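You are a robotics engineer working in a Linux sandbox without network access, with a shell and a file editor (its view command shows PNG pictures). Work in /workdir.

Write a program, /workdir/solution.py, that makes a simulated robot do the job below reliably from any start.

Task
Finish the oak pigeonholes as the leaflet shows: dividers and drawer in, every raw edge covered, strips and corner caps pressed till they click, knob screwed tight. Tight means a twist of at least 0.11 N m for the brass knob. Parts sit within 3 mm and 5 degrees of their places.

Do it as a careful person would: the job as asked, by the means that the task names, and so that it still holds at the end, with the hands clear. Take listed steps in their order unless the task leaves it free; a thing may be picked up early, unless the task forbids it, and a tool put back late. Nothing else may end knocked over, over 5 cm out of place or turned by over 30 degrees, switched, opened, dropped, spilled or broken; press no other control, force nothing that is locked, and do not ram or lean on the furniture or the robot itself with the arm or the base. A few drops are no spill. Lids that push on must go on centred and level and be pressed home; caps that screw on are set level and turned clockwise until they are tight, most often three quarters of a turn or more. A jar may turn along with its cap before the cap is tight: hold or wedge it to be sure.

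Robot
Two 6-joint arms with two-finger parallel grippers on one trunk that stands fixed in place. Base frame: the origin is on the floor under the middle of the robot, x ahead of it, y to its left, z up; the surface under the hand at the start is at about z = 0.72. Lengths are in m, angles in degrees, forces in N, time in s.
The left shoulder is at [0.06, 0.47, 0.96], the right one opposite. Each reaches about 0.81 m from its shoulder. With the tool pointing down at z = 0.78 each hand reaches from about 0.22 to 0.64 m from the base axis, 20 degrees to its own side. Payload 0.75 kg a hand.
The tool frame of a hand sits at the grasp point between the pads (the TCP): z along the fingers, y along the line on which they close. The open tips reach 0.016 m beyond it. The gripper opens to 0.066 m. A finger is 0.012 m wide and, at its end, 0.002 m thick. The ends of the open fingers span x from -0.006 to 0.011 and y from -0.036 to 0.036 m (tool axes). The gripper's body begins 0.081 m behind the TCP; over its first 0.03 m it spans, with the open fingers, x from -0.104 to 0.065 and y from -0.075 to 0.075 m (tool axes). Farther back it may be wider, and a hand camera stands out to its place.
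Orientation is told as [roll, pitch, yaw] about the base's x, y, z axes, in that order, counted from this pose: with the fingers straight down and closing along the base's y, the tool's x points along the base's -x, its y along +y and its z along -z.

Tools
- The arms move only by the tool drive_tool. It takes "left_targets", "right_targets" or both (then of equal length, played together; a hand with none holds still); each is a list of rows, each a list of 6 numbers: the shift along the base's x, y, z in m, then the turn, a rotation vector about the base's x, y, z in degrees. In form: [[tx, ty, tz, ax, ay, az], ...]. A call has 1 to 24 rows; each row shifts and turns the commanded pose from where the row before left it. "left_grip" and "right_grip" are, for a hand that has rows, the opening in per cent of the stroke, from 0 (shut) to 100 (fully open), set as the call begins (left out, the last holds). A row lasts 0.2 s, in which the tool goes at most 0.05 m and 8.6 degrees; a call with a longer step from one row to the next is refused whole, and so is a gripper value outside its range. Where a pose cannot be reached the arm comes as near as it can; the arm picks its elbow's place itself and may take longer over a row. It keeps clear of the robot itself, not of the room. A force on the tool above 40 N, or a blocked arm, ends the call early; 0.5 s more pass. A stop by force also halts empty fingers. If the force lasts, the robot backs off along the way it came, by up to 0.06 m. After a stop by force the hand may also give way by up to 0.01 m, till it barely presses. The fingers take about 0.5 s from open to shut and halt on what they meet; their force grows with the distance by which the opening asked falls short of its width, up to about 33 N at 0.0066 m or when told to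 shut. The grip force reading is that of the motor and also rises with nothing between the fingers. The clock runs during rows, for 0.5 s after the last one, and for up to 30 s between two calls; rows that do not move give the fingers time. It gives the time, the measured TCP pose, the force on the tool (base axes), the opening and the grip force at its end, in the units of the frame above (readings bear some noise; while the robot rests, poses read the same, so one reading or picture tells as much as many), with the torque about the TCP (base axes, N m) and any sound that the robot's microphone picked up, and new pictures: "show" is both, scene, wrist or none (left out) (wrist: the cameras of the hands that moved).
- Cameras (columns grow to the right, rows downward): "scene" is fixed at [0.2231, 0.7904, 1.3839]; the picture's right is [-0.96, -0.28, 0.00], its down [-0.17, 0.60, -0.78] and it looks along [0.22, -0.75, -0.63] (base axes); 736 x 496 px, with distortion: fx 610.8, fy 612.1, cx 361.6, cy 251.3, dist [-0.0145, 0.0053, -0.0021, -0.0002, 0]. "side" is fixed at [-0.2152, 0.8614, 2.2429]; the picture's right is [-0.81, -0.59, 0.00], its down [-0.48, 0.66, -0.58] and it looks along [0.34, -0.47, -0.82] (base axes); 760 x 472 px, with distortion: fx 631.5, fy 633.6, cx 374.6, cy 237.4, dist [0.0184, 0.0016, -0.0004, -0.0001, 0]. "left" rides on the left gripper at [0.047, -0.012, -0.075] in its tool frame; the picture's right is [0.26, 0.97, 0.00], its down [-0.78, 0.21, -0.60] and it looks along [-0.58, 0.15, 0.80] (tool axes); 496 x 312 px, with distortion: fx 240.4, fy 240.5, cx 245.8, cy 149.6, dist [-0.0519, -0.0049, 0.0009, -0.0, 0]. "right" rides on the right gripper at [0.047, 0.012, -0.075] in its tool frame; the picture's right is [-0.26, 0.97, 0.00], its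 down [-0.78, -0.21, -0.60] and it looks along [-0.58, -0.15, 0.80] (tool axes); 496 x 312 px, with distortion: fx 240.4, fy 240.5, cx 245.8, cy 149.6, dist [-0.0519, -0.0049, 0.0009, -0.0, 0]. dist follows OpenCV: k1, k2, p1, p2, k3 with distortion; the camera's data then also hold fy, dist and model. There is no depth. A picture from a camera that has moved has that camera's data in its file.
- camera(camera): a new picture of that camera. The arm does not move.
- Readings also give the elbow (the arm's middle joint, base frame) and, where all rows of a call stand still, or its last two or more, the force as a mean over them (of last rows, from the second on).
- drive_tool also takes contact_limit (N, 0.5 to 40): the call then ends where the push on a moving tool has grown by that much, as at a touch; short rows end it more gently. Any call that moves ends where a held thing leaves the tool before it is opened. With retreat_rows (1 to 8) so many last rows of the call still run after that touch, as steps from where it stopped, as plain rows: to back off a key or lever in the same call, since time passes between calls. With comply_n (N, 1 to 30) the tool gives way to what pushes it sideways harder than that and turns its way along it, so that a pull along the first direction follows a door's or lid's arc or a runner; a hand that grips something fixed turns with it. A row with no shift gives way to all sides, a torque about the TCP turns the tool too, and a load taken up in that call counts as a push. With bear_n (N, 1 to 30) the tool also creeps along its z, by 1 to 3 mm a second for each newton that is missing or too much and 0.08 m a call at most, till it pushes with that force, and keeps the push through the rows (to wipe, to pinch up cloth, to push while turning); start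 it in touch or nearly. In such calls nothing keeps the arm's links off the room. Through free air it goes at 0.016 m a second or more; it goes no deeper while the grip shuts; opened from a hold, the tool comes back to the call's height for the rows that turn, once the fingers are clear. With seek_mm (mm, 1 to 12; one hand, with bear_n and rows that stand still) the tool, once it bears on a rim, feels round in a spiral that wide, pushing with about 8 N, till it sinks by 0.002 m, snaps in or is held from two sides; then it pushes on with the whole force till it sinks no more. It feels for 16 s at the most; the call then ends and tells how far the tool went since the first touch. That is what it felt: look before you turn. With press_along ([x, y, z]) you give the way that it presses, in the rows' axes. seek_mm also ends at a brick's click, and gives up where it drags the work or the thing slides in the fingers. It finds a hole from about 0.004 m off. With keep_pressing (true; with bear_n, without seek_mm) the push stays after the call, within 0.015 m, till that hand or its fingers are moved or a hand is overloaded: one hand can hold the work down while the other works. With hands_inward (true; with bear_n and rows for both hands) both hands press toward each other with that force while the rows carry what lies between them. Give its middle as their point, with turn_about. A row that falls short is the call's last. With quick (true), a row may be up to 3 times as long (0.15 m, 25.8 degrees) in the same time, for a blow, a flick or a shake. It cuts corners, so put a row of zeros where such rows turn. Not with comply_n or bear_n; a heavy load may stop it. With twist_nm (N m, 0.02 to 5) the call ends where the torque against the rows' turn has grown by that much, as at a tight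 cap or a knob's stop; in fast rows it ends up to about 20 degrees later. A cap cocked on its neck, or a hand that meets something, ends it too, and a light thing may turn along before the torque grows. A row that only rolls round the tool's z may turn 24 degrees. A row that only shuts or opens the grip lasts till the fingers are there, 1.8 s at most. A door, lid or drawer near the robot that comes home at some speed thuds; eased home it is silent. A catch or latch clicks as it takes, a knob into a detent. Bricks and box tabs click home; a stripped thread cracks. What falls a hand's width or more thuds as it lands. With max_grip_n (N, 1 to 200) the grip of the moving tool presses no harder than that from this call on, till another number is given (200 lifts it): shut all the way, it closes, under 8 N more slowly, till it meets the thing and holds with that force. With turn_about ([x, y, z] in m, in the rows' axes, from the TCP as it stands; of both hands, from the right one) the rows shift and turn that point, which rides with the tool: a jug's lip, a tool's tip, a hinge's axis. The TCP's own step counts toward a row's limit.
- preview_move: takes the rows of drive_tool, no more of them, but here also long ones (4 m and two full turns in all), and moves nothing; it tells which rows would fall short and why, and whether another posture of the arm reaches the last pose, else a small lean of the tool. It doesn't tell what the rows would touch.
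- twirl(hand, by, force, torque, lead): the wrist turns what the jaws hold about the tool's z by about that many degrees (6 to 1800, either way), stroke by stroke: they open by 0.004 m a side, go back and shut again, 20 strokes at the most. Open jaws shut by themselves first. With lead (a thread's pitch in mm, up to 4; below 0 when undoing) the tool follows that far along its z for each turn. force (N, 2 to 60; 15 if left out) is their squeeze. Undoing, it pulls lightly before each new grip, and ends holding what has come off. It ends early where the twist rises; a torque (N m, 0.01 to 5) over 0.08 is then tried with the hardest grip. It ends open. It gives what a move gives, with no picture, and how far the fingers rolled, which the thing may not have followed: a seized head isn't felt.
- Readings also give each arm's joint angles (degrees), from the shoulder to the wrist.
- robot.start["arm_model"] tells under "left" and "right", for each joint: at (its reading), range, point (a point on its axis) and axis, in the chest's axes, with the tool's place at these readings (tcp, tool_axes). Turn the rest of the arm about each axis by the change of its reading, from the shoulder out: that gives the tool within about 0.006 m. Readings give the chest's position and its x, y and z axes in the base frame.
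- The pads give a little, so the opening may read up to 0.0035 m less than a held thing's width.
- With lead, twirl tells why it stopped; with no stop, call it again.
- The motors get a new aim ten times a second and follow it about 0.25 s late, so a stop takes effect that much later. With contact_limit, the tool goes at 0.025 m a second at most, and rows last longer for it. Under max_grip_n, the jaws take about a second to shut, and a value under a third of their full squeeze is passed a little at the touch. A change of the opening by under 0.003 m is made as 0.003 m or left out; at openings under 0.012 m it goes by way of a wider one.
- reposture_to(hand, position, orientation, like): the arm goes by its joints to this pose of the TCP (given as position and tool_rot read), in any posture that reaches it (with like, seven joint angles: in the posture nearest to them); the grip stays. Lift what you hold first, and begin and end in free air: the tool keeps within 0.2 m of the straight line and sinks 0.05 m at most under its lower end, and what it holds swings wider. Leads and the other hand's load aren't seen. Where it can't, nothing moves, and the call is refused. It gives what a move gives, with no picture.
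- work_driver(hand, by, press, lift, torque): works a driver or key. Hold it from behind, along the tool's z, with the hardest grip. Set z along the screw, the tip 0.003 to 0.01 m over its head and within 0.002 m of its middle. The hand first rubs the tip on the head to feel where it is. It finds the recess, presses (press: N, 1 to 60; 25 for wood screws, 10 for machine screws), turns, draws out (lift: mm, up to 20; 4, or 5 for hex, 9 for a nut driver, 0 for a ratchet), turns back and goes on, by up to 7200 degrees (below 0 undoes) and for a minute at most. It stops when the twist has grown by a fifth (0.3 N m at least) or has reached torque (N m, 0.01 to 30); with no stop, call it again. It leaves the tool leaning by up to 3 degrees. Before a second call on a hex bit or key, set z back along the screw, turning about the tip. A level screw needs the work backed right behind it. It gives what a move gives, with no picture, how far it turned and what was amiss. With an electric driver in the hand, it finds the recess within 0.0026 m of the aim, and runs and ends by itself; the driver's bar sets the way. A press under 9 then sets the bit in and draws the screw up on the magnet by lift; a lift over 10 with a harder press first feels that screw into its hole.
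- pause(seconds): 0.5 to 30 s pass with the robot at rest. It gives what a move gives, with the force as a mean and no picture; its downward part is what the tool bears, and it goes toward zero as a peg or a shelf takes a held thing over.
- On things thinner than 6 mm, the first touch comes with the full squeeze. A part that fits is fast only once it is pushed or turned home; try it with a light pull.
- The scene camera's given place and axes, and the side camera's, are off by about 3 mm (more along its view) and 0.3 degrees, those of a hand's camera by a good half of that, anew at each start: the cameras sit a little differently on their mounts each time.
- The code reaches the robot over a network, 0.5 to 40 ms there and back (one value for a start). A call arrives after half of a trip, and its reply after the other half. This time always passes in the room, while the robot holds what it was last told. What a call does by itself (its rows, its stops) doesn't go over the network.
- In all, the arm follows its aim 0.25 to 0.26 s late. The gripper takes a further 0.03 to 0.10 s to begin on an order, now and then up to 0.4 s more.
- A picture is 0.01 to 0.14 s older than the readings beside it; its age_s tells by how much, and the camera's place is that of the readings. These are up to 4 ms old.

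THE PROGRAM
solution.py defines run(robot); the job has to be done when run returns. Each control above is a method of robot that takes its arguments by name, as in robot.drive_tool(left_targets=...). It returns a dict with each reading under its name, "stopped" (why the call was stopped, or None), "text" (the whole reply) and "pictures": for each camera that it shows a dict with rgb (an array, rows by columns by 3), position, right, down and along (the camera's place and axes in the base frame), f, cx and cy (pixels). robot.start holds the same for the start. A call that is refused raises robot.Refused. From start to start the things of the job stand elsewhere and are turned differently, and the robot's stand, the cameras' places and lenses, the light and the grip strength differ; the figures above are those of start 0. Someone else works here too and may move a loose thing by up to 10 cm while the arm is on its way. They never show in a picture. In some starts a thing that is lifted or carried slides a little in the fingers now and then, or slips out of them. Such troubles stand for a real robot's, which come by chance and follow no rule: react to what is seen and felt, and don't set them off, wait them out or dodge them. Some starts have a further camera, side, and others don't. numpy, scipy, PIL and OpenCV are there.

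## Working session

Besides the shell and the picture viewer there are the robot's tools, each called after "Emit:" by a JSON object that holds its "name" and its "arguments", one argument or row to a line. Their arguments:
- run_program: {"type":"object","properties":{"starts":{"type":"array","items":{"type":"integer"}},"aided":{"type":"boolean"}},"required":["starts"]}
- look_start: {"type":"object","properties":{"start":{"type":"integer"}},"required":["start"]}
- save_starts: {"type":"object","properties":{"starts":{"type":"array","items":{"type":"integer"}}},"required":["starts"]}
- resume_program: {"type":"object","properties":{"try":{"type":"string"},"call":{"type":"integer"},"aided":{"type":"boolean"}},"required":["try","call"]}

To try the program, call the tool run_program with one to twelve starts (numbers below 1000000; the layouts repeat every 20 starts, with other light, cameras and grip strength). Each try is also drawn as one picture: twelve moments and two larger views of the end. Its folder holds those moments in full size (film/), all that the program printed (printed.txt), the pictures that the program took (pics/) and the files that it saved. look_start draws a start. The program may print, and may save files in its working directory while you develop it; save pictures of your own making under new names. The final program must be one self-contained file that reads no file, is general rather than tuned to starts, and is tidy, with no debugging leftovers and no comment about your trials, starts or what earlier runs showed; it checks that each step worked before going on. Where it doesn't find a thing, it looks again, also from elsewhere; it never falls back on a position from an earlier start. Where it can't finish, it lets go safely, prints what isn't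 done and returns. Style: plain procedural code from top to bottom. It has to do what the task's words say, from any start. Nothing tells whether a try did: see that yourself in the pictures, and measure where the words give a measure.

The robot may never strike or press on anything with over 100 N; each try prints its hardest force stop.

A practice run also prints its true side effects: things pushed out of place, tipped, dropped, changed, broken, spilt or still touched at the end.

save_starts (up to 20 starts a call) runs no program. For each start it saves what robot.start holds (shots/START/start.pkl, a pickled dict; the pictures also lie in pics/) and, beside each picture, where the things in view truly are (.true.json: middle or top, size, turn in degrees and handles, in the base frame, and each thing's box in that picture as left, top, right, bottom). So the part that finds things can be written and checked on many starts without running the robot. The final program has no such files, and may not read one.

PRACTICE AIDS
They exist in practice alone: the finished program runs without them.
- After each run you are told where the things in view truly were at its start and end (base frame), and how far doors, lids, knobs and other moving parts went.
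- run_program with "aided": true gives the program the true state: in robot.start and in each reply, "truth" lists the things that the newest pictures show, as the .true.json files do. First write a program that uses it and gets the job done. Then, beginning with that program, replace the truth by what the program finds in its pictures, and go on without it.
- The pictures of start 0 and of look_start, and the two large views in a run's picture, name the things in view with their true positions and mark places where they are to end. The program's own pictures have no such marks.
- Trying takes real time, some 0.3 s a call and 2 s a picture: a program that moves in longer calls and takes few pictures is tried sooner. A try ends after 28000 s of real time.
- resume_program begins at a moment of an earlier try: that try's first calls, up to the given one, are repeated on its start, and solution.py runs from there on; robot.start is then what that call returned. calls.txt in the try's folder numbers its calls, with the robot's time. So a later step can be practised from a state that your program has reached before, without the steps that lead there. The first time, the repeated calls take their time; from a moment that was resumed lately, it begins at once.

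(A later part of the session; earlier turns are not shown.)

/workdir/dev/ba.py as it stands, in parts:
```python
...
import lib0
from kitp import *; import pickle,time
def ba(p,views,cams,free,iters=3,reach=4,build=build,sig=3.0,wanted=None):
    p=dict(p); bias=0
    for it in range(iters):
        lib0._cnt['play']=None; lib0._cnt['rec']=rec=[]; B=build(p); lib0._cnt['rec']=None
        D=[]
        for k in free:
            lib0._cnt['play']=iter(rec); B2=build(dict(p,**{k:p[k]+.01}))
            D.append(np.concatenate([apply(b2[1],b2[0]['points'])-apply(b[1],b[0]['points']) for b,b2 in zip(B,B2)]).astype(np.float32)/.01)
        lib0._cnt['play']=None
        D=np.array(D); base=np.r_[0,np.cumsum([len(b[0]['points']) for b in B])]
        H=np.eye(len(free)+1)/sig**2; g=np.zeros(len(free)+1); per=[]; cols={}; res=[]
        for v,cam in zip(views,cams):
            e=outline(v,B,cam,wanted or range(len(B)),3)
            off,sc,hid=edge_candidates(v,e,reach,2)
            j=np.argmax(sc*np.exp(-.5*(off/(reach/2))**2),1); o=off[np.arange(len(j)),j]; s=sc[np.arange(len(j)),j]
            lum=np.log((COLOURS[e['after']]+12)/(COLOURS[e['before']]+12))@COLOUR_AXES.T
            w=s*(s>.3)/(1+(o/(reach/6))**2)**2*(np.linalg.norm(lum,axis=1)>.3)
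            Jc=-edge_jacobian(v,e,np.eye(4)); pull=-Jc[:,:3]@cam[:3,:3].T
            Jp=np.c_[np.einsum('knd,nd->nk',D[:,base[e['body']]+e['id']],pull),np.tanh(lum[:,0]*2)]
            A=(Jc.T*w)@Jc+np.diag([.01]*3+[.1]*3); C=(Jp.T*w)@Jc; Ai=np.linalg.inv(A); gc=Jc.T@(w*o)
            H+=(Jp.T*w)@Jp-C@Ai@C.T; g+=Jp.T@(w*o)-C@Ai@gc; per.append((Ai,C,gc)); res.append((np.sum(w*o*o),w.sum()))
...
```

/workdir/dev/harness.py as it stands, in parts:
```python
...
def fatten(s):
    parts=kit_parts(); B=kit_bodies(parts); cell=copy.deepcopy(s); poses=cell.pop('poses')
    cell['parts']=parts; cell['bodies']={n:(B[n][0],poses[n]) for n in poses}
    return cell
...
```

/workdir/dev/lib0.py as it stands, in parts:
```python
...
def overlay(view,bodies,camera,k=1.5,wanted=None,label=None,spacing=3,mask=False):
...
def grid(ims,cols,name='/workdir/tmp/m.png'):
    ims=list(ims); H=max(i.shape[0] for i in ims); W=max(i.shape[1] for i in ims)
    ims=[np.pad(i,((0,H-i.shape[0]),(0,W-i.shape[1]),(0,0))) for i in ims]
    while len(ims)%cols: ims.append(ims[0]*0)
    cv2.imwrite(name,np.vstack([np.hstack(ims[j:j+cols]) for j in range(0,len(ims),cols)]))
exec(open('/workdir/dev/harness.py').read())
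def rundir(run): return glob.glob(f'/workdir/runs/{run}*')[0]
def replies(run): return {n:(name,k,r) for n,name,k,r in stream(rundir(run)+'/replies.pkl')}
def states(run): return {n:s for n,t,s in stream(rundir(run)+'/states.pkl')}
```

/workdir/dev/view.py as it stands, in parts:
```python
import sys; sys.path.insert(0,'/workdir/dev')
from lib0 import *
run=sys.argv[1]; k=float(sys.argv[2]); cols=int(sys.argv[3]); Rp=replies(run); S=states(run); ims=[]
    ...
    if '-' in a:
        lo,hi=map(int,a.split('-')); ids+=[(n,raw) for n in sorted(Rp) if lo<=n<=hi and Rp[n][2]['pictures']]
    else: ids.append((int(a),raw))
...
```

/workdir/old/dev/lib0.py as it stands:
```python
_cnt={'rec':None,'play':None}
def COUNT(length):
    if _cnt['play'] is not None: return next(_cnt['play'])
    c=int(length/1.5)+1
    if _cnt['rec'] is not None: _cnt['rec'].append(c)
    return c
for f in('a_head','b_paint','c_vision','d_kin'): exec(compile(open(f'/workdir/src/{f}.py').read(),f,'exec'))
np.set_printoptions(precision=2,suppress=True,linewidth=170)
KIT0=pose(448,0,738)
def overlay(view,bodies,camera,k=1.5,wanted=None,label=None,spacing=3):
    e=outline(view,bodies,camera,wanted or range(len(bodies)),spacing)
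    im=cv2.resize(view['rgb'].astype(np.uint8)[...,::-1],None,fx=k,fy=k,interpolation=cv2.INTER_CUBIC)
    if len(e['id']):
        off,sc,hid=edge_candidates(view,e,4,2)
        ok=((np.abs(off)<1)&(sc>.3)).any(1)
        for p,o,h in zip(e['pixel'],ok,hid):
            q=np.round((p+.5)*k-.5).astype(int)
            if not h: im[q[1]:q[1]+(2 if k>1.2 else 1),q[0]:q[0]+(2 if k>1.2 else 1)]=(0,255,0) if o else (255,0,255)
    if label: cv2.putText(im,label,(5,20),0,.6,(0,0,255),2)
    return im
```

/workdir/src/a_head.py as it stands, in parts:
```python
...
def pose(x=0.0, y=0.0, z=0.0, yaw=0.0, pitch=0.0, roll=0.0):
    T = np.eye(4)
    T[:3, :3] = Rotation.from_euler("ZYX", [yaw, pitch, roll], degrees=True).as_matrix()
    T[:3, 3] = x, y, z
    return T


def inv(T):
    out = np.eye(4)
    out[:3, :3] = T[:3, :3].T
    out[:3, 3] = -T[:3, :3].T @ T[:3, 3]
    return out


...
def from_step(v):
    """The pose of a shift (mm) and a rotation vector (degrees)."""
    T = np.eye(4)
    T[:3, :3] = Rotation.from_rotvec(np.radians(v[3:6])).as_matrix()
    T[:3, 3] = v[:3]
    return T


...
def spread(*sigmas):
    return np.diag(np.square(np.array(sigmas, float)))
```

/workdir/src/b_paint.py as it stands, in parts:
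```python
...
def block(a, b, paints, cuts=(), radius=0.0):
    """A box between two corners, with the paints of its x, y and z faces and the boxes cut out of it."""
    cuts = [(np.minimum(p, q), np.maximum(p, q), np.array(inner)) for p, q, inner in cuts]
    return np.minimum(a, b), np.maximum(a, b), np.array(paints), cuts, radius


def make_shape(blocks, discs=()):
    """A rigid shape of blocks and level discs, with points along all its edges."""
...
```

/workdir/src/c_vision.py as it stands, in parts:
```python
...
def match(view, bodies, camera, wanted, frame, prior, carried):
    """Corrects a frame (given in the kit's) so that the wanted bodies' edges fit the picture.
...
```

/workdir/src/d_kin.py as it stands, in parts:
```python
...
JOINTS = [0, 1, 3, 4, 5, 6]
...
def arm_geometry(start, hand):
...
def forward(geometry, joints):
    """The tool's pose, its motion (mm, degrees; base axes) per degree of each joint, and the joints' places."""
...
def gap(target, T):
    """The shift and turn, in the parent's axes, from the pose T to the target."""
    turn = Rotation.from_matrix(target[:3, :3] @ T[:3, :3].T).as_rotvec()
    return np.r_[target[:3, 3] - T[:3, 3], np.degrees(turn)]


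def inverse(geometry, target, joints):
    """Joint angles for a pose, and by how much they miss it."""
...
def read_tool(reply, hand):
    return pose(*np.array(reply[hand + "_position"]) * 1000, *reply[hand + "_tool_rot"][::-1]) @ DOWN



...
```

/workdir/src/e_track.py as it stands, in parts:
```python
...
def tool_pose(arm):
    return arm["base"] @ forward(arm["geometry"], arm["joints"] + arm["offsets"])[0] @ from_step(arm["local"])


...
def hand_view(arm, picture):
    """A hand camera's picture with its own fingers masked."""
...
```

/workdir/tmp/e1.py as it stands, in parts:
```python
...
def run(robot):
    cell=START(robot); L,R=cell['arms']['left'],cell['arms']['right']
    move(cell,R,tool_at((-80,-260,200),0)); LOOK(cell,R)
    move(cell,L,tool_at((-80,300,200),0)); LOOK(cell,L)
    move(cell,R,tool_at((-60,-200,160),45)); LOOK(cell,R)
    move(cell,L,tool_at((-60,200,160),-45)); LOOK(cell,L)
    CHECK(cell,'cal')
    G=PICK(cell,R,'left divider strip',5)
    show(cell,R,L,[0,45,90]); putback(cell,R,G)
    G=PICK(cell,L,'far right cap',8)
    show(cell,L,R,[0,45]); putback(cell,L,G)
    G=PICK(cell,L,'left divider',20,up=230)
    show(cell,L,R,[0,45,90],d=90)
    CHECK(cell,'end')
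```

View /workdir/tmp/m.png

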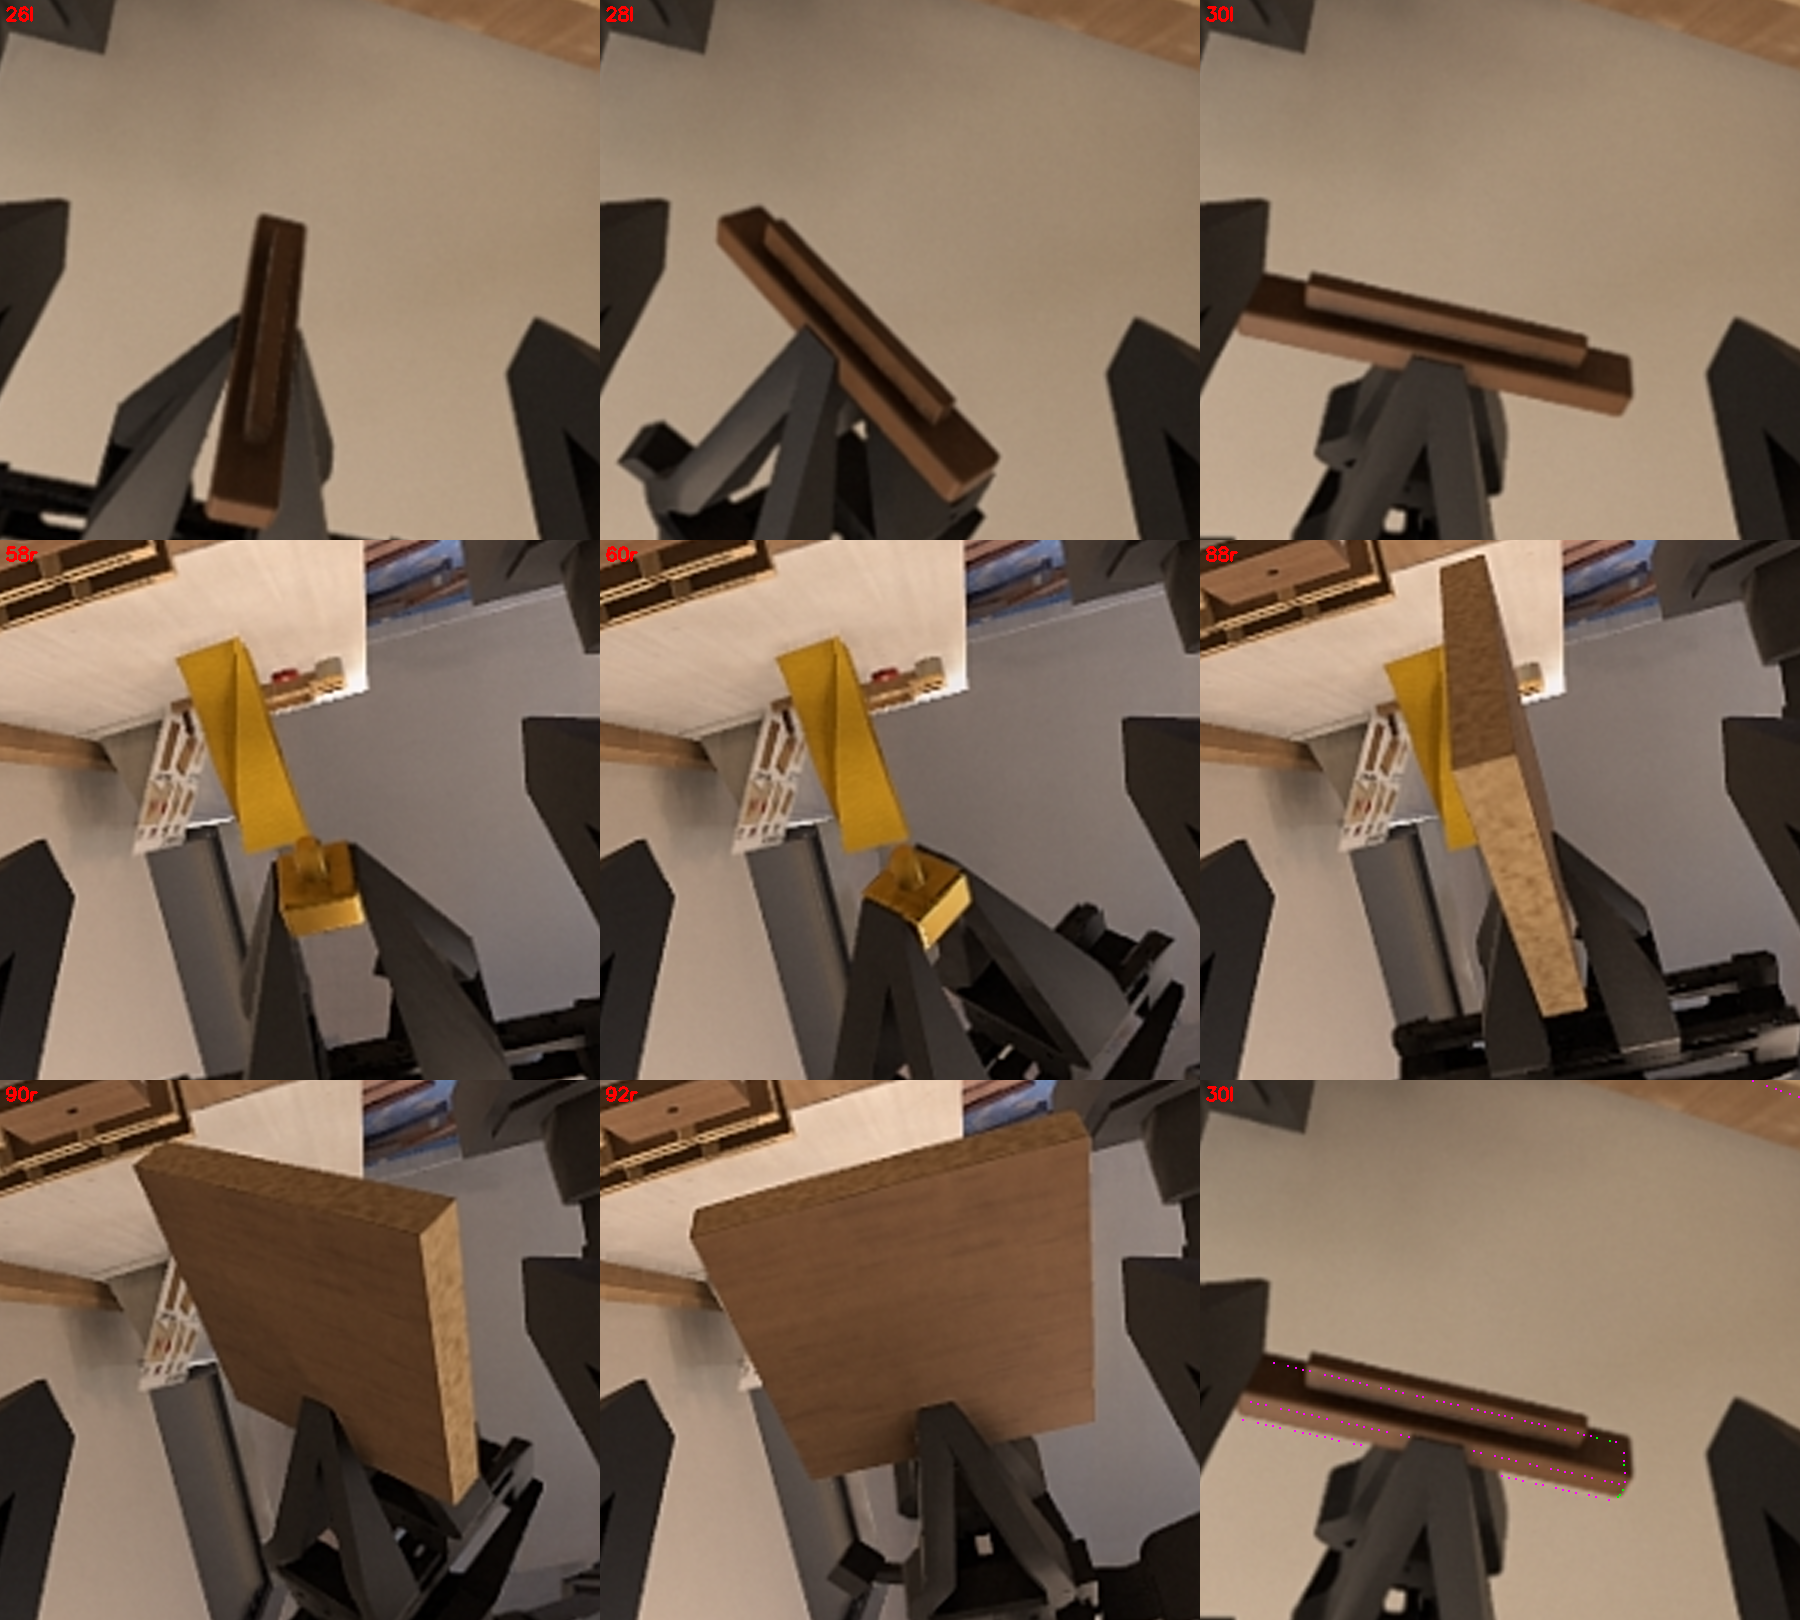

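```bash
cd /workdir; cat > tmp/e.py <<'E'
import sys; sys.path.insert(0,'/workdir/dev')
from lib0 import *; import lib0
from ba import ba
Rp=replies('007');S=states('007')
def build(p):
    return {'s':(make_shape([block((-p['L']/2,-p['W']/2,-p['h']),(p['L']/2,p['W']/2,0),[BOARD_SIDE,BOARD_SIDE,STRIP_SIDE],radius=p['r']),
      block((-p['l']/2,-p['w']/2,-p['d']),(p['l']/2,p['w']/2,-p['h']),[BOARD_SIDE,BOARD_SIDE,STRIP_SIDE])]),pose())}
p=dict(L=78,W=12,h=8,l=54,w=4,d=14,r=.7)
views=[];cams=[]
for n in(26,28,30):
    c=fatten(S[n]);a=c['arms']['left'];v=hand_view(a,Rp[n][2]['pictures']['left'])
    cam=inv(c['bodies']['left divider strip'][1])@tool_pose(a)@a['mount']
    st,info,sh,cnt=match(v,build(p),cam,['s'],pose(),spread(2,2,2,1,1,1),'camera'); print(st,sh,cnt)
    views.append(v);cams.append(from_step(st)@cam)
p,cams,col=ba(p,views,cams,['W','h','l','w','d'],iters=4,reach=3,build=build,sig=1)
grid([overlay(v,build(p),c,4,spacing=2)[240:760,600:1400] for v,c in zip(views,cams)],2)
E
python3 - <<'E'
s=open('/workdir/dev/ba.py').read()
s=s.replace('from kitp import *','from lib0 import *').replace('build=build,sig','build=None,sig').replace('zip(B,B2)','zip(B.values(),B2.values())').replace("for b in B])]","for b in B.values()])]").replace('wanted or range(len(B))','wanted or list(B)')
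open('/workdir/dev/ba.py','w').write(s)
E
python3 tmp/e.py
```

```text
[0.03 0.51 0.96 0.11 0.45 0.11] 0.7428571428571429 26
[ 0.58  1.74 -0.58 -0.09  0.62  0.21] 0.9166666666666666 121
[-0.63  0.89  0.   -1.09 -0.43 -0.07] 0.9787234042553191 138
rms 0.2858794937937811 184.5734701250318 bias 0.11305757285091986
rms 0.19154961828273603 257.4444166142589 bias 0.22559714781623846
rms 0.24307379014877037 222.3225846749264 bias 0.26778560574803706
rms 0.27687859243609547 197.28158225270556 bias 0.28000374415621787
W=11.35(0.38) h=7.24(0.29) l=54.65(0.68) w=3.21(0.23) d=13.38(0.41)
```

View /workdir/tmp/m.png

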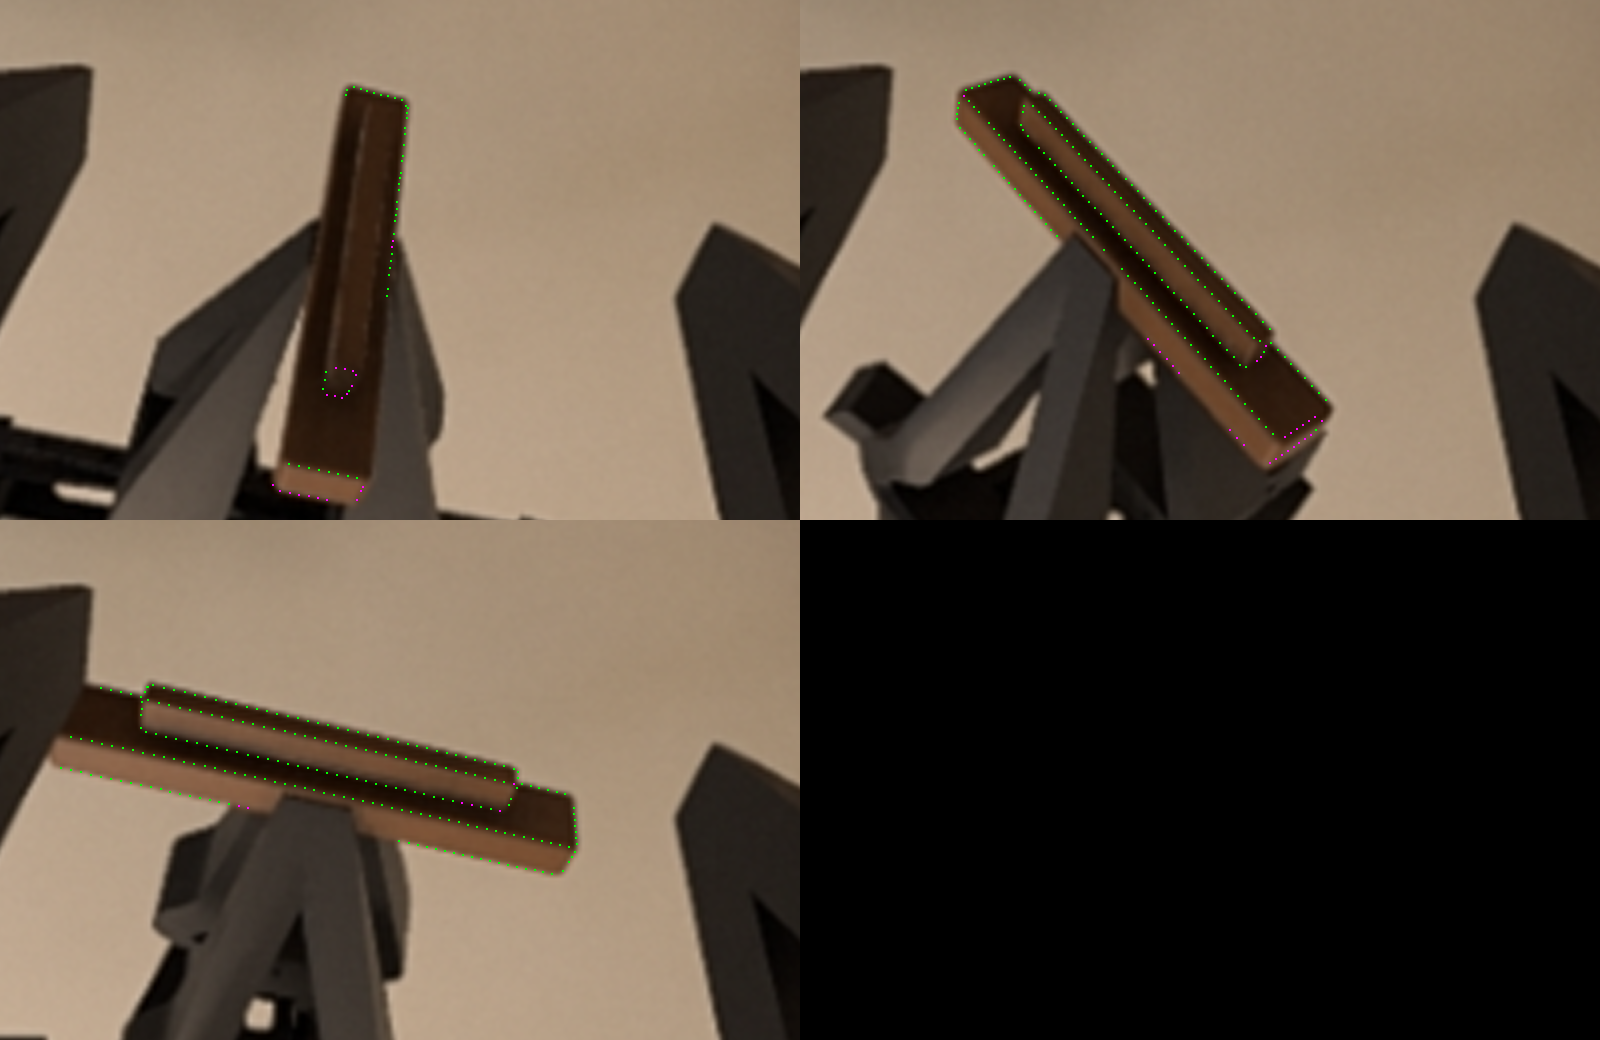

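```bash
cd /workdir; cat runs/005_start3/printed.txt | head -60; cat runs/004_start3/printed.txt | head -70; cat runs/004_start3/solution.py
```

```text
1 left [450. 100. 900.] -> [448.4 105.4 896.4] [0.4, 0.2, 0.3] [-5.8, 5.6, -0.6] None 2.6 []
fast [-2.3  3.6 -2.6  0.1  0.1 -0.1] [-0.08 -0.83  1.92 -0.03 -0.92 -0.24]
fast [-2.   3.6 -2.7  0.2 -0.1 -0.2] [-0.08 -0.83  1.92 -0.23 -1.02 -0.24]
fast [-2.   3.9 -1.8  0.   0.1 -0.2] [-0.18 -0.93  1.92  0.07 -0.92 -0.34]
fast [-1.9   4.18 -1.62  0.37 -0.04 -0.27] [-0.05 -0.76  1.72 -0.31 -0.63 -0.33]
fast [-2.35  4.16 -2.16  0.18  0.21 -0.19] [-0.1  -0.86  1.84 -0.06 -0.74 -0.32]
after pause [ 0.3 -0.2  0.1 -0.1 -0.1  0. ]
fast STD [0.67 0.54 0.49 0.13 0.11 0.09] [0.08 0.1  0.16 0.14 0.15 0.14] mean [-0.09 -0.85  1.96 -0.07 -0.91 -0.23]
ramp [-1.3  4.8 -3.7  0.3  0.1 -0. ] [-0.18 -0.63  1.82 -0.13 -0.82 -0.14]
ramp [-1.2  5.2 -2.2  0.2  0.  -0. ] [-0.28 -0.93  2.12 -0.13 -1.12 -0.24]
ramp [-1.5  4.9 -2.7  0.2  0.3 -0.1] [-0.28 -0.73  1.82 -0.03 -0.72 -0.44]
ramp [-1.17  5.27 -2.44  0.09  0.    0.22] [-0.27 -0.91  2.18 -0.12 -1.11 -0.08]
ramp [-2.    5.6  -2.34  0.26 -0.07  0.02] [-0.16 -1.08  2.36 -0.15 -1.09 -0.2 ]
after pause [ 0.  -0.4  0.1  0.   0.   0. ]
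ramp STD [0.34 0.34 0.44 0.08 0.1  0.11] [0.07 0.14 0.18 0.06 0.16 0.13] mean [-0.24 -0.92  2.09 -0.09 -1.01 -0.23]
slow [-1.2  5.1 -1.6  0.3 -0.  -0.1] [-0.18 -0.93  2.02 -0.23 -0.82 -0.24]
slow [-1.1  5.5 -1.3  0.2  0.  -0. ] [-0.28 -1.03  2.02 -0.13 -0.92 -0.24]
slow [-1.   5.  -0.7  0.3 -0.2 -0.1] [-0.18 -0.93  1.82 -0.33 -0.82 -0.24]
slow [-1.48  5.03 -0.83  0.35 -0.16 -0.03] [-0.11 -0.94  1.91 -0.42 -0.81 -0.15]
slow [-2.07  5.28 -1.43  0.02  0.12  0.23] [-0.31 -1.12  2.22  0.1  -1.08 -0.09]
after pause [ 0.  -0.4  0.  -0.1 -0.  -0.1]
slow STD [0.32 0.4  0.58 0.11 0.12 0.09] [0.08 0.11 0.17 0.15 0.16 0.1 ] mean [-0.25 -1.07  2.04 -0.2  -0.86 -0.19]
Traceback (most recent call last):
  File "solution.py", line 24, in run
    r=path([qt+a*S for a in seq]); T=read_tool(r,h)
  File "solution.py", line 17, in path
    return robot.drive_tool(left_targets=rows,**k)
           ~~~~~~~~~~~~~~~~^^^^^^^^^^^^^^^^^^^^^^^
Refused: row 2 steps farther than a row can; nothing moved
1 left [ 500.  300. 1200.] -> [ 502.6  295.1 1193.7] [0.4, -59.2, -1.5] [4.0, -3.3, 2.7] None 2.5 []
2 left [ 500.  300. 1200.] -> [ 502.5  295.2 1193.6] [0.5, -59.2, -1.5] [2.7, -2.8, 2.3] None 3.9 []
100 0.0659 0.0
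3 left [ 500.  300. 1200.] -> [ 502.2  297.  1193.1] [0.5, -59.1, -1.0] [1.0, -0.5, 0.1] None 5.4 []
80 0.053 0.0
4 left [ 500.  300. 1200.] -> [ 502.5  297.  1193.7] [0.6, -59.3, -1.1] [2.6, -1.4, 1.2] None 7.0 []
60 0.0402 0.0
5 left [ 500.  300. 1200.] -> [ 502.3  296.8 1193.6] [0.3, -59.2, -0.9] [1.5, -1.8, 0.5] None 8.5 []
40 0.0261 0.1
6 left [ 500.  300. 1200.] -> [ 502.6  297.5 1194.2] [0.9, -59.4, -1.4] [1.7, -1.4, 1.2] None 10.1 []
25 0.0172 0.1
7 left [ 500.  300. 1200.] -> [ 502.5  297.5 1194.1] [0.8, -59.4, -1.3] [3.2, -3.2, 2.4] None 11.6 []
18 0.0121 0.1
8 left [ 500.  300. 1200.] -> [ 502.3  297.3 1194. ] [0.6, -59.3, -1.1] [1.9, -1.6, 0.1] None 13.1 []
0 0.0 23.1
9 left [ 500.  300. 1200.] -> [ 502.2  298.1 1194. ] [1.0, -59.3, -1.4] [1.8, -0.8, 1.3] None 14.9 []
100 0.0659 0.1
10 left [ 350.  300. 1000.] -> [ 349.7  298.7 1005.4] [-0.7, -0.7, 0.2] [0.5, -1.3, 2.2] None 17.6 []
11 right [ 500. -300. 1200.] -> [ 503.7 -293.7 1196.4] [-0.7, -59.1, 1.8] [3.4, 1.4, 2.0] None 20.6 []
12 right [ 500. -300. 1200.] -> [ 503.7 -293.8 1196.4] [-0.7, -59.1, 1.8] [3.3, 1.5, 2.1] None 21.9 []
100 0.0659 0.0
13 right [ 500. -300. 1200.] -> [ 504.2 -295.2 1197.1] [-1.0, -59.4, 1.6] [4.1, 1.9, 1.6] None 23.4 []
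80 0.053 0.0
14 right [ 500. -300. 1200.] -> [ 504.3 -294.9 1196.5] [-0.7, -59.5, 1.4] [4.6, 3.4, 2.6] None 25.0 []
60 0.0402 0.0
15 right [ 500. -300. 1200.] -> [ 503.8 -295.3 1195.8] [-0.9, -59.3, 1.4] [1.9, 0.9, -0.2] None 26.3 []
40 0.0261 0.1
16 right [ 500. -300. 1200.] -> [ 504.1 -294.2 1196.8] [-0.6, -59.5, 1.6] [4.0, 3.1, 1.8] None 27.9 []
25 0.0172 0.0
17 right [ 500. -300. 1200.] -> [ 503.7 -294.5 1196.3] [-0.7, -59.3, 1.6] [1.4, 1.5, -0.9] None 29.4 []
18 0.0121 0.0
18 right [ 500. -300. 1200.] -> [ 503.9 -294.5 1196.3] [-1.0, -59.5, 1.9] [4.2, 3.1, 3.2] None 30.9 []
0 0.0 23.5
19 right [ 500. -300. 1200.] -> [ 503.5 -294.8 1196. ] [-0.9, -59.4, 1.8] [2.6, 1.5, 1.0] None 32.7 []
100 0.0659 0.1
20 right [ 350. -300. 1000.] -> [ 349.1 -297.4 1007.4] [0.7, -0.8, -0.1] [-1.1, 0.1, 0.0] None 35.4 []
21 left [450.  60. 900.] -> [448.6  64.5 896.4] [0.2, 0.2, 0.2] [-6.9, 7.8, -0.9] None 38.4 []
l 0.00 [-0.21  1.03  2.62  0.01 -1.31 -0.01] [-6.0, 8.1, -0.6] [-0.05, 0.01, -0.05]
l 0.15 [-0.17  1.02  2.61  0.01 -1.31  0.23] [-3.8, 4.4, -1.1] [-0.04, -0.06, -0.07]
l 0.30 [ 0.08  0.97  2.29  0.09 -0.69  0.27] [-4.4, 5.4, -0.3] [0.05, 0.03, -0.03]
l 0.45 [ 0.17  1.04  2.44  0.02 -0.84  0.47] [-0.6, 1.4, 0.3] [0.05, -0.05, -0.04]
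l 0.60 [ 0.22  0.89  2.23  0.44 -0.79  0.5 ] [2.5, -3.3, 0.6] [0.0, -0.07, 0.02]
l 0.75 [ 0.36  1.02  2.39  0.68 -0.05  0.52] [-2.7, 3.0, 0.3] [-0.01, -0.07, -0.01]
l 0.90 [ 0.61  0.99  2.34  0.69 -0.03  0.77] [-0.7, 1.7, -0.5] [-0.04, -0.04, -0.04]
l 1.05 [0.8  0.86 2.24 0.7  0.07 0.96] [4.9, -5.0, 0.3] [0.01, -0.04, -0.06]
l 1.20 [0.9  1.02 2.54 1.15 0.34 1.13] [2.0, -0.9, -0.5] [0.02, -0.04, -0.06]
l 1.35 [1.1  1.   2.65 1.16 0.34 1.23] [5.7, -5.8, 0.1] [0.07, 0.0, -0.06]
l 1.50 [1.26 1.03 3.42 1.2  0.17 1.46] [3.0, -3.1, -1.1] [-0.02, -0.07, -0.04]
l 1.50 [1.28 1.09 3.52 1.28 0.33 1.58] [1.7, -0.1, -0.8] [-0.03, -0.02, -0.07]
l 1.35 [1.26 1.05 3.25 1.28 0.56 1.47] [-2.1, 3.8, -1.3] [-0.03, -0.05, -0.03]
l 1.20 [1.26 1.08 3.23 1.27 0.47 1.47] [-3.6, 2.8, -2.4] [-0.02, 0.04, 0.02]
l 1.05 [1.26 1.04 2.56 1.32 0.61 1.48] [-4.9, 4.7, -2.1] [-0.05, 0.03, 0.07]
l 0.90 [1.28 1.07 2.58 0.94 0.29 1.43] [-3.7, 2.5, -1.0] [0.01, 0.06, 0.08]
l 0.75 [1.19 1.05 2.51 0.71 0.13 1.24] [-3.8, 3.3, -0.7] [0.0, 0.04, 0.07]
l 0.60 [ 0.98  1.03  2.47  0.54 -0.4   0.94] [0.6, -0.2, 0.7] [0.01, 0.07, 0.08]
l 0.45 [ 0.82  1.02  2.01  0.53 -0.09  0.79] [-6.5, 6.3, -0.3] [-0.06, 0.03, 0.06]
l 0.30 [ 0.67  0.99  1.96  0.23 -0.63  0.66] [1.2, -0.8, 1.5] [-0.01, 0.06, 0.05]
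l 0.15 [ 0.52  0.81  1.98  0.23 -0.55  0.51] [-6.4, 6.6, -0.6] [-0.07, 0.01, 0.01]
l 0.00 [ 0.5   0.82  1.99 -0.13 -0.88  0.4 ] [-4.9, 5.2, 0.1] [0.01, 0.04, 0.08]
l -0.15 [ 0.24  0.4   1.5  -0.06 -0.74  0.24] [-6.7, 7.2, -1.3] [-0.03, 0.02, 0.05]
l -0.30 [ 0.16  0.31  1.31 -0.36 -1.06  0.08] [-3.3, 3.2, 0.3] [0.02, 0.04, 0.08]
l -0.45 [-0.13  0.14  1.19 -0.35 -0.97 -0.21] [-7.4, 7.2, -1.2] [-0.02, 0.0, 0.06]
l -0.60 [-0.18  0.04  1.14 -0.64 -1.16 -0.35] [-6.4, 5.7, -0.2] [-0.03, 0.01, 0.06]
l -0.75 [-0.38 -0.4   0.59 -0.64 -1.05 -0.54] [-7.8, 6.8, -1.6] [-0.06, 0.01, 0.04]
l -0.90 [-0.46 -0.39  0.63 -0.92 -1.22 -0.7 ] [-7.7, 7.1, -0.1] [0.02, 0.03, 0.04]
l -1.05 [-0.69 -0.45  0.75 -0.92 -1.41 -0.93] [-6.6, 6.7, -0.3] [0.0, 0.1, 0.08]
l -1.20 [-0.9  -0.72  0.32 -1.   -2.02 -1.14] [-0.6, 0.6, 1.2] [-0.01, 0.08, 0.06]
l -1.35 [-1.11 -0.88  0.2  -0.99 -1.93 -1.34] [-7.6, 7.1, -0.5] [-0.05, 0.0, 0.02]
l -1.50 [-1.22 -0.68  0.62 -1.27 -2.72 -1.53] [-1.0, 0.0, 1.0] [-0.01, 0.01, 0.08]
l -1.50 [-1.27 -0.68  0.64 -1.27 -2.74 -1.58] [-1.4, 0.4, 0.7] [-0.01, 0.05, 0.06]
import sys; sys.path.insert(0,'/workdir/dev')
from base import *
import lib0
from lib0 import arm_geometry,forward,inverse,JOINTS,read_tool
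def run(robot):
    D=Dev(robot); go=D.go
    for h,s in(('left',1),('right',-1)):
        go(h,[0.50,s*0.30,1.20],lean(0,-60),show='none')
        for g in(100,80,60,40,25,18,0,100):
            r=go(h,D.cmd[h][0],still=3,**{h+'_grip':g}); print(g,r[h+'_grip_width'],r[h+'_grasp_force'])
        go(h,[0.35,s*0.30,1.0],lean(0),show='none')
    for h,p in(('left',[0.45,0.06,0.90]),('right',[0.45,-0.15,0.88])):
        r=go(h,p,lean(0),show='none')
        G=arm_geometry(robot.start,h)
        C=np.eye(4);C[:3,3]=np.array(p)*1000;C[:3,:3]=lean(0)
        q0,_=inverse(G,C,np.array(r[h+'_joint angles'])[JOINTS])
        for a in list(np.arange(0,1.6,.15))+list(np.arange(1.5,-1.6,-.15))+list(np.arange(-1.5,.1,.15)):
            T=forward(G,q0+a*np.array([1,-1,1,1,1,1]))[0]
            r=go(h,T[:3,3]/1000,T[:3,:3],show='none',still=0,quiet=True)
            q,_=inverse(G,read_tool(r,h),q0)
            print(h[0],'%.2f'%a,(q-q0)*[1,-1,1,1,1,1],r[h+'_force'],r[h+'_ft_torque'])
        go(h,[0.35,np.sign(p[1])*0.30,1.0],lean(0),show='none')
    D.save()
```

```bash
cd /workdir; python3 - <<'E'
import sys; sys.path.insert(0,'/workdir/dev')
from lib0 import *
L=pickle.load(open('runs/004_start3/log.pkl','rb'))
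h='left';G=arm_geometry(L[0],h)
for i in list(range(1,10))+list(range(21,60)):
    r=L[i];q=np.array(r[h+'_joint angles'])[JOINTS]
    C=np.eye(4);C[:3,3]=r['cmd'][h][0]*1000;C[:3,:3]=r['cmd'][h][1]
    print(i,q,inverse(G,read_tool(r,h),q)[0]-q,inverse(G,C,q)[0]-q,gap(read_tool(r,h),forward(G,q)[0]))
E
```

```text
1 [ 32.4  -7.   91.  -37.4  47.5  44.4] [-0.04  0.    0.09  0.08 -0.09 -0.06] [ 0.07 -0.74  0.14 -1.24  0.6   1.33] [ 0.1   0.03 -0.64  0.01  0.05 -0.05]
2 [ 32.4  -7.   91.1 -37.4  47.5  44.4] [ 0.    0.01 -0.   -0.07 -0.01  0.07] [ 0.07 -0.74  0.04 -1.24  0.6   1.33] [ 0.11  0.06  0.04  0.   -0.03  0.04]
3 [ 32.4  -7.   91.2 -37.7  47.8  44.9] [-0.03 -0.05 -0.   -0.08  0.01  0.04] [ 0.07 -0.74 -0.06 -0.94  0.3   0.83] [-0.    0.51  0.48  0.02 -0.07  0.07]
4 [ 32.4  -7.1  91.2 -37.9  47.7  45. ] [-0.02  0.05  0.   -0.1  -0.01  0.04] [ 0.07 -0.64 -0.06 -0.74  0.4   0.73] [ 0.33  0.18 -0.26  0.07 -0.01  0.04]
5 [ 32.4  -7.1  91.2 -37.8  47.7  45. ] [-0.05  0.03 -0.01  0.07 -0.02 -0.08] [ 0.07 -0.64 -0.06 -0.84  0.4   0.73] [ 0.22  0.16 -0.2   0.01  0.04 -0.01]
6 [ 32.4  -7.1  91.2 -38.2  47.7  45. ] [-0.06  0.    0.02  0.12 -0.05 -0.1 ] [ 0.07 -0.64 -0.06 -0.44  0.4   0.73] [ 0.14  0.14 -0.23 -0.03  0.04 -0.03]
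7 [ 32.4  -7.1  91.2 -38.1  47.7  45. ] [-0.06 -0.02  0.06  0.02 -0.08 -0.04] [ 0.07 -0.64 -0.06 -0.54  0.4   0.73] [ 0.14  0.32 -0.17  0.01 -0.01 -0.01]
8 [ 32.4  -7.1  91.2 -38.   47.7  45. ] [-0.04 -0.01  0.01  0.05  0.02 -0.03] [ 0.07 -0.64 -0.06 -0.64  0.4   0.73] [ 0.03  0.3  -0.12 -0.01  0.04  0.03]
9 [ 32.4  -7.2  91.2 -38.1  47.8  44.9] [-0.08  0.04  0.06  0.04 -0.01 -0.03] [ 0.07 -0.54 -0.06 -0.54  0.3   0.83] [ 0.3   0.45 -0.88  0.04  0.1   0.05]
21 [46.2 48.2 45.5  0.1 86.6 46.4] [ 0.01  0.    0.04 -0.07 -0.02 -0.04] [ 0.22  1.05 -2.63 -0.07  1.31 -0.02] [ 0.08  0.15 -0.19  0.06 -0.04 -0.05]
22 [46.2 48.2 45.4  0.1 86.6 46.4] [ 0.01  0.02  0.09 -0.07 -0.   -0.03] [ 0.22  1.05 -2.53 -0.07  1.31 -0.02] [-0.19  0.33 -0.72  0.13  0.03 -0.05]
23 [46.2 48.2 45.4  0.1 86.6 46.6] [ 0.06  0.03  0.09 -0.06  0.    0.01] [ 0.37  0.9  -2.38  0.08  1.46 -0.07] [-0.49  0.03 -0.72  0.13  0.03 -0.05]
24 [46.5 48.2 45.2  0.1 87.2 46.7] [-0.    0.08 -0.04  0.02  0.03 -0.05] [ 0.22  0.75 -2.03  0.23  1.01 -0.02] [-0.04 -0.01 -0.57  0.04  0.06 -0.05]
25 [46.6 48.2 45.2  0.1 87.1 46.9] [-0.01  0.01  0.11 -0.05 -0.02 -0.05] [ 0.27  0.6  -1.88  0.38  1.26 -0.07] [-0.07  0.42 -0.67  0.11  0.03 -0.05]
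26 [46.6 48.2 45.3  0.5 87.  46.9] [ 0.04  0.16 -0.19 -0.03  0.12 -0.02] [ 0.42  0.45 -1.83  0.13  1.51  0.08] [-0.14 -0.35 -0.55  0.08  0.04 -0.07]
27 [46.8 48.2 45.2  0.7 87.9 46.9] [-0.01  0.03  0.06  0.01 -0.04  0.  ] [ 0.37  0.3  -1.58  0.08  0.76  0.23] [-0.01  0.16 -0.62  0.03  0.04  0.02]
28 [47.  48.2 45.2  0.7 87.9 47.2] [ 0.03  0.06  0.01  0.02 -0.02 -0.05] [ 0.32  0.15 -1.43  0.23  0.91  0.08] [-0.28 -0.21 -0.62  0.02  0.05 -0.08]
29 [47.2 48.2 45.4  0.7 87.8 47.4] [ 0.02  0.19 -0.29  0.03  0.18 -0.06] [ 0.27  0.   -1.48  0.38  1.16  0.03] [-0.07 -0.4  -0.39  0.04  0.08 -0.08]
30 [47.3 48.2 45.4  1.2 88.2 47.5] [ 0.02  0.03  0.01 -0.03  0.05  0.01] [ 0.32 -0.15 -1.33  0.03  0.91  0.08] [-0.23  0.12 -0.35  0.08  0.04 -0.01]
31 [47.5 48.2 45.6  1.2 88.2 47.6] [ 0.02  0.06 -0.08 -0.02  0.05  0.01] [ 0.27 -0.3  -1.38  0.18  1.06  0.13] [-0.07 -0.14 -0.13  0.03  0.01 -0.01]
32 [47.7 48.2 46.3  1.2 88.1 47.9] [-0.02  0.02 -0.01  0.02 -0.02 -0.05] [ 0.22 -0.45 -1.93  0.33  1.31 -0.02] [ 0.15  0.02 -0.16 -0.03  0.01 -0.03]
33 [47.7 48.2 46.3  1.3 88.3 47.9] [ 0.   -0.04  0.09  0.01 -0.06  0.06] [ 0.22 -0.45 -1.93  0.23  1.11 -0.02] [-0.12  0.04 -0.1  -0.01  0.    0.06]
34 [47.7 48.2 46.1  1.3 88.5 47.9] [-0.02  0.    0.02  0.   -0.03 -0.05] [ 0.07 -0.3  -1.88  0.08  0.76 -0.17] [ 0.13  0.1  -0.14 -0.01  0.   -0.03]
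35 [47.7 48.2 46.1  1.3 88.4 47.9] [-0.02 -0.03 -0.   -0.   -0.01 -0.05] [-0.08 -0.15 -2.03 -0.07  0.71 -0.32] [ 0.19  0.05  0.27 -0.03 -0.03 -0.03]
36 [47.7 48.2 45.5  1.3 88.5 47.9] [-0.02  0.01 -0.07  0.04  0.02 -0.04] [-0.23  0.   -1.58 -0.22  0.46 -0.47] [ 0.17 -0.1   0.31 -0.06  0.   -0.01]
37 [47.7 48.2 45.4  1.  88.3 47.8] [ 0.01 -0.02  0.05 -0.03 -0.1   0.01] [-0.38  0.15 -1.63 -0.07  0.51 -0.52] [ 0.18 -0.1  -0.05 -0.03 -0.07  0.  ]
38 [47.6 48.2 45.4  0.8 88.  47.6] [ 0.01 -0.   -0.02 -0.06  0.04  0.02] [-0.43  0.3  -1.78 -0.02  0.66 -0.47] [ 0.04  0.15  0.09  0.06 -0.03  0.01]
39 [47.4 48.2 45.4  0.6 87.4 47.3] [-0.    0.02 -0.06 -0.03  0.11  0.03] [-0.38  0.45 -1.93  0.03  1.11 -0.32] [-0.03  0.21  0.15  0.07  0.02  0.02]
40 [47.2 48.2 44.9  0.6 87.8 47.1] [ 0.04  0.03 -0.02 -0.04  0.02  0.07] [-0.33  0.6  -1.58 -0.12  0.56 -0.27] [-0.21 -0.14 -0.16  0.05 -0.01  0.03]
41 [47.1 48.2 44.9  0.3 87.3 47. ] [-0.    0.06 -0.07 -0.05 -0.02  0.04] [-0.38  0.75 -1.73  0.03  0.91 -0.32] [ 0.32 -0.04 -0.23  0.02 -0.05  0.04]
42 [47.  48.5 44.8  0.3 87.4 46.9] [-0.06 -0.06  0.05 -0.04 -0.04 -0.01] [-0.43  0.6  -1.78 -0.12  0.66 -0.37] [ 0.5   0.48  0.28 -0.   -0.06  0.04]
43 [46.9 48.5 44.8  0.  87.1 46.8] [ 0.02 -0.07  0.06 -0.11 -0.07 -0.02] [-0.48  0.75 -1.93  0.03  0.81 -0.42] [ 0.2   0.06  0.39  0.01 -0.13 -0.04]
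44 [46.7 48.8 44.4  0.  87.1 46.6] [-0.04  0.05 -0.03 -0.03  0.07  0.02] [-0.43  0.6  -1.68 -0.12  0.66 -0.37] [ 0.26  0.48 -0.34  0.09  0.04  0.06]
45 [46.6 48.9 44.3 -0.3 86.8 46.4] [-0.02  0.04 -0.12 -0.03  0.05  0.06] [-0.48  0.65 -1.73  0.03  0.81 -0.32] [ 0.39  0.04  0.22 -0.   -0.04  0.08]
46 [46.3 49.  44.1 -0.3 86.9 46.2] [-0.01  0.1  -0.04 -0.03  0.04 -0.03] [-0.33  0.7  -1.68 -0.12  0.56 -0.27] [ 0.04  0.21 -0.84  0.1   0.06 -0.02]
47 [46.2 49.2 44.1 -0.6 86.7 46. ] [ 0.04  0.01 -0.09 -0.01  0.05  0.04] [-0.38  0.65 -1.83  0.03  0.61 -0.22] [-0.15 -0.35  0.33 -0.01 -0.03 -0.  ]
48 [46.  49.5 43.6 -0.6 86.7 45.8] [ 0.04  0.14 -0.14 -0.01  0.16  0.04] [-0.33  0.5  -1.48 -0.12  0.46 -0.17] [-0.43 -0.12 -0.73  0.13  0.11 -0.  ]
49 [46.  49.6 43.6 -0.9 86.6 45.7] [-0.04  0.04 -0.1   0.    0.09 -0.02] [-0.48  0.55 -1.63  0.03  0.41 -0.22] [0.25 0.23 0.15 0.02 0.02 0.02]
50 [45.7 49.7 43.5 -0.9 86.6 45.5] [ 0.04  0.    0.12  0.   -0.1  -0.05] [-0.33  0.6  -1.68 -0.12  0.26 -0.17] [-0.35 -0.17 -0.69  0.02  0.02 -0.08]
51 [45.5 49.8 43.4 -1.  85.8 45.2] [ 0.02  0.17 -0.21  0.03  0.09  0.04] [-0.28  0.65 -1.73 -0.17  0.91 -0.02] [-0.04 -0.43 -0.56  0.01  0.05  0.02]
52 [45.3 50.  43.3 -1.  85.8 45. ] [ 0.02  0.13 -0.23  0.03  0.18  0.04] [-0.23  0.6  -1.78 -0.32  0.76  0.03] [-0.14 -0.24 -0.09  0.04  0.08  0.03]
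53 [45.2 50.  43.3 -1.2 85.4 44.9] [-0.   -0.07  0.19 -0.05 -0.21 -0.05] [-0.28  0.75 -1.93 -0.27  1.01 -0.02] [ 0.18  0.06 -0.33 -0.03 -0.09 -0.06]
54 [45.2 50.  43.3 -1.2 85.4 44.8] [-0.04 -0.07  0.21 -0.04 -0.23  0.  ] [-0.28  0.75 -1.93 -0.27  1.01  0.08] [ 0.48  0.36 -0.43 -0.03 -0.09  0.04]
55 [45.2 50.  43.3 -1.2 85.4 44.8] [-0.05  0.09 -0.06 -0.05  0.03  0.1 ] [-0.13  0.6  -1.78 -0.12  1.16  0.23] [ 0.48  0.46 -0.53  0.07  0.01  0.14]
56 [45.2 50.  43.7 -1.3 85.2 44.8] [-0.04  0.05 -0.06  0.05  0.01  0.02] [ 0.02  0.45 -2.03  0.13  1.51  0.38] [ 0.21  0.03 -0.14 -0.04  0.04  0.06]
57 [45.2 50.  43.6 -1.3 86.1 45.4] [-0.05  0.02 -0.    0.05  0.04 -0.01] [ 0.17  0.3  -1.78  0.28  0.76 -0.07] [ 0.15  0.37 -0.22  0.01  0.08  0.05]
58 [45.3 50.  43.7 -1.3 85.9 45.5] [ 0.01 -0.01  0.08  0.05 -0.05 -0.04] [ 0.22  0.15 -1.73  0.43  1.11 -0.02] [-0.27 -0.1  -0.3  -0.02  0.05 -0.05]
59 [45.3 50.  43.7 -0.8 86.5 45.5] [ 0.01 -0.04  0.11 -0.02 -0.09  0.03] [ 0.37  0.   -1.58  0.08  0.66  0.13] [-0.06  0.03 -0.17  0.   -0.03  0.01]
```

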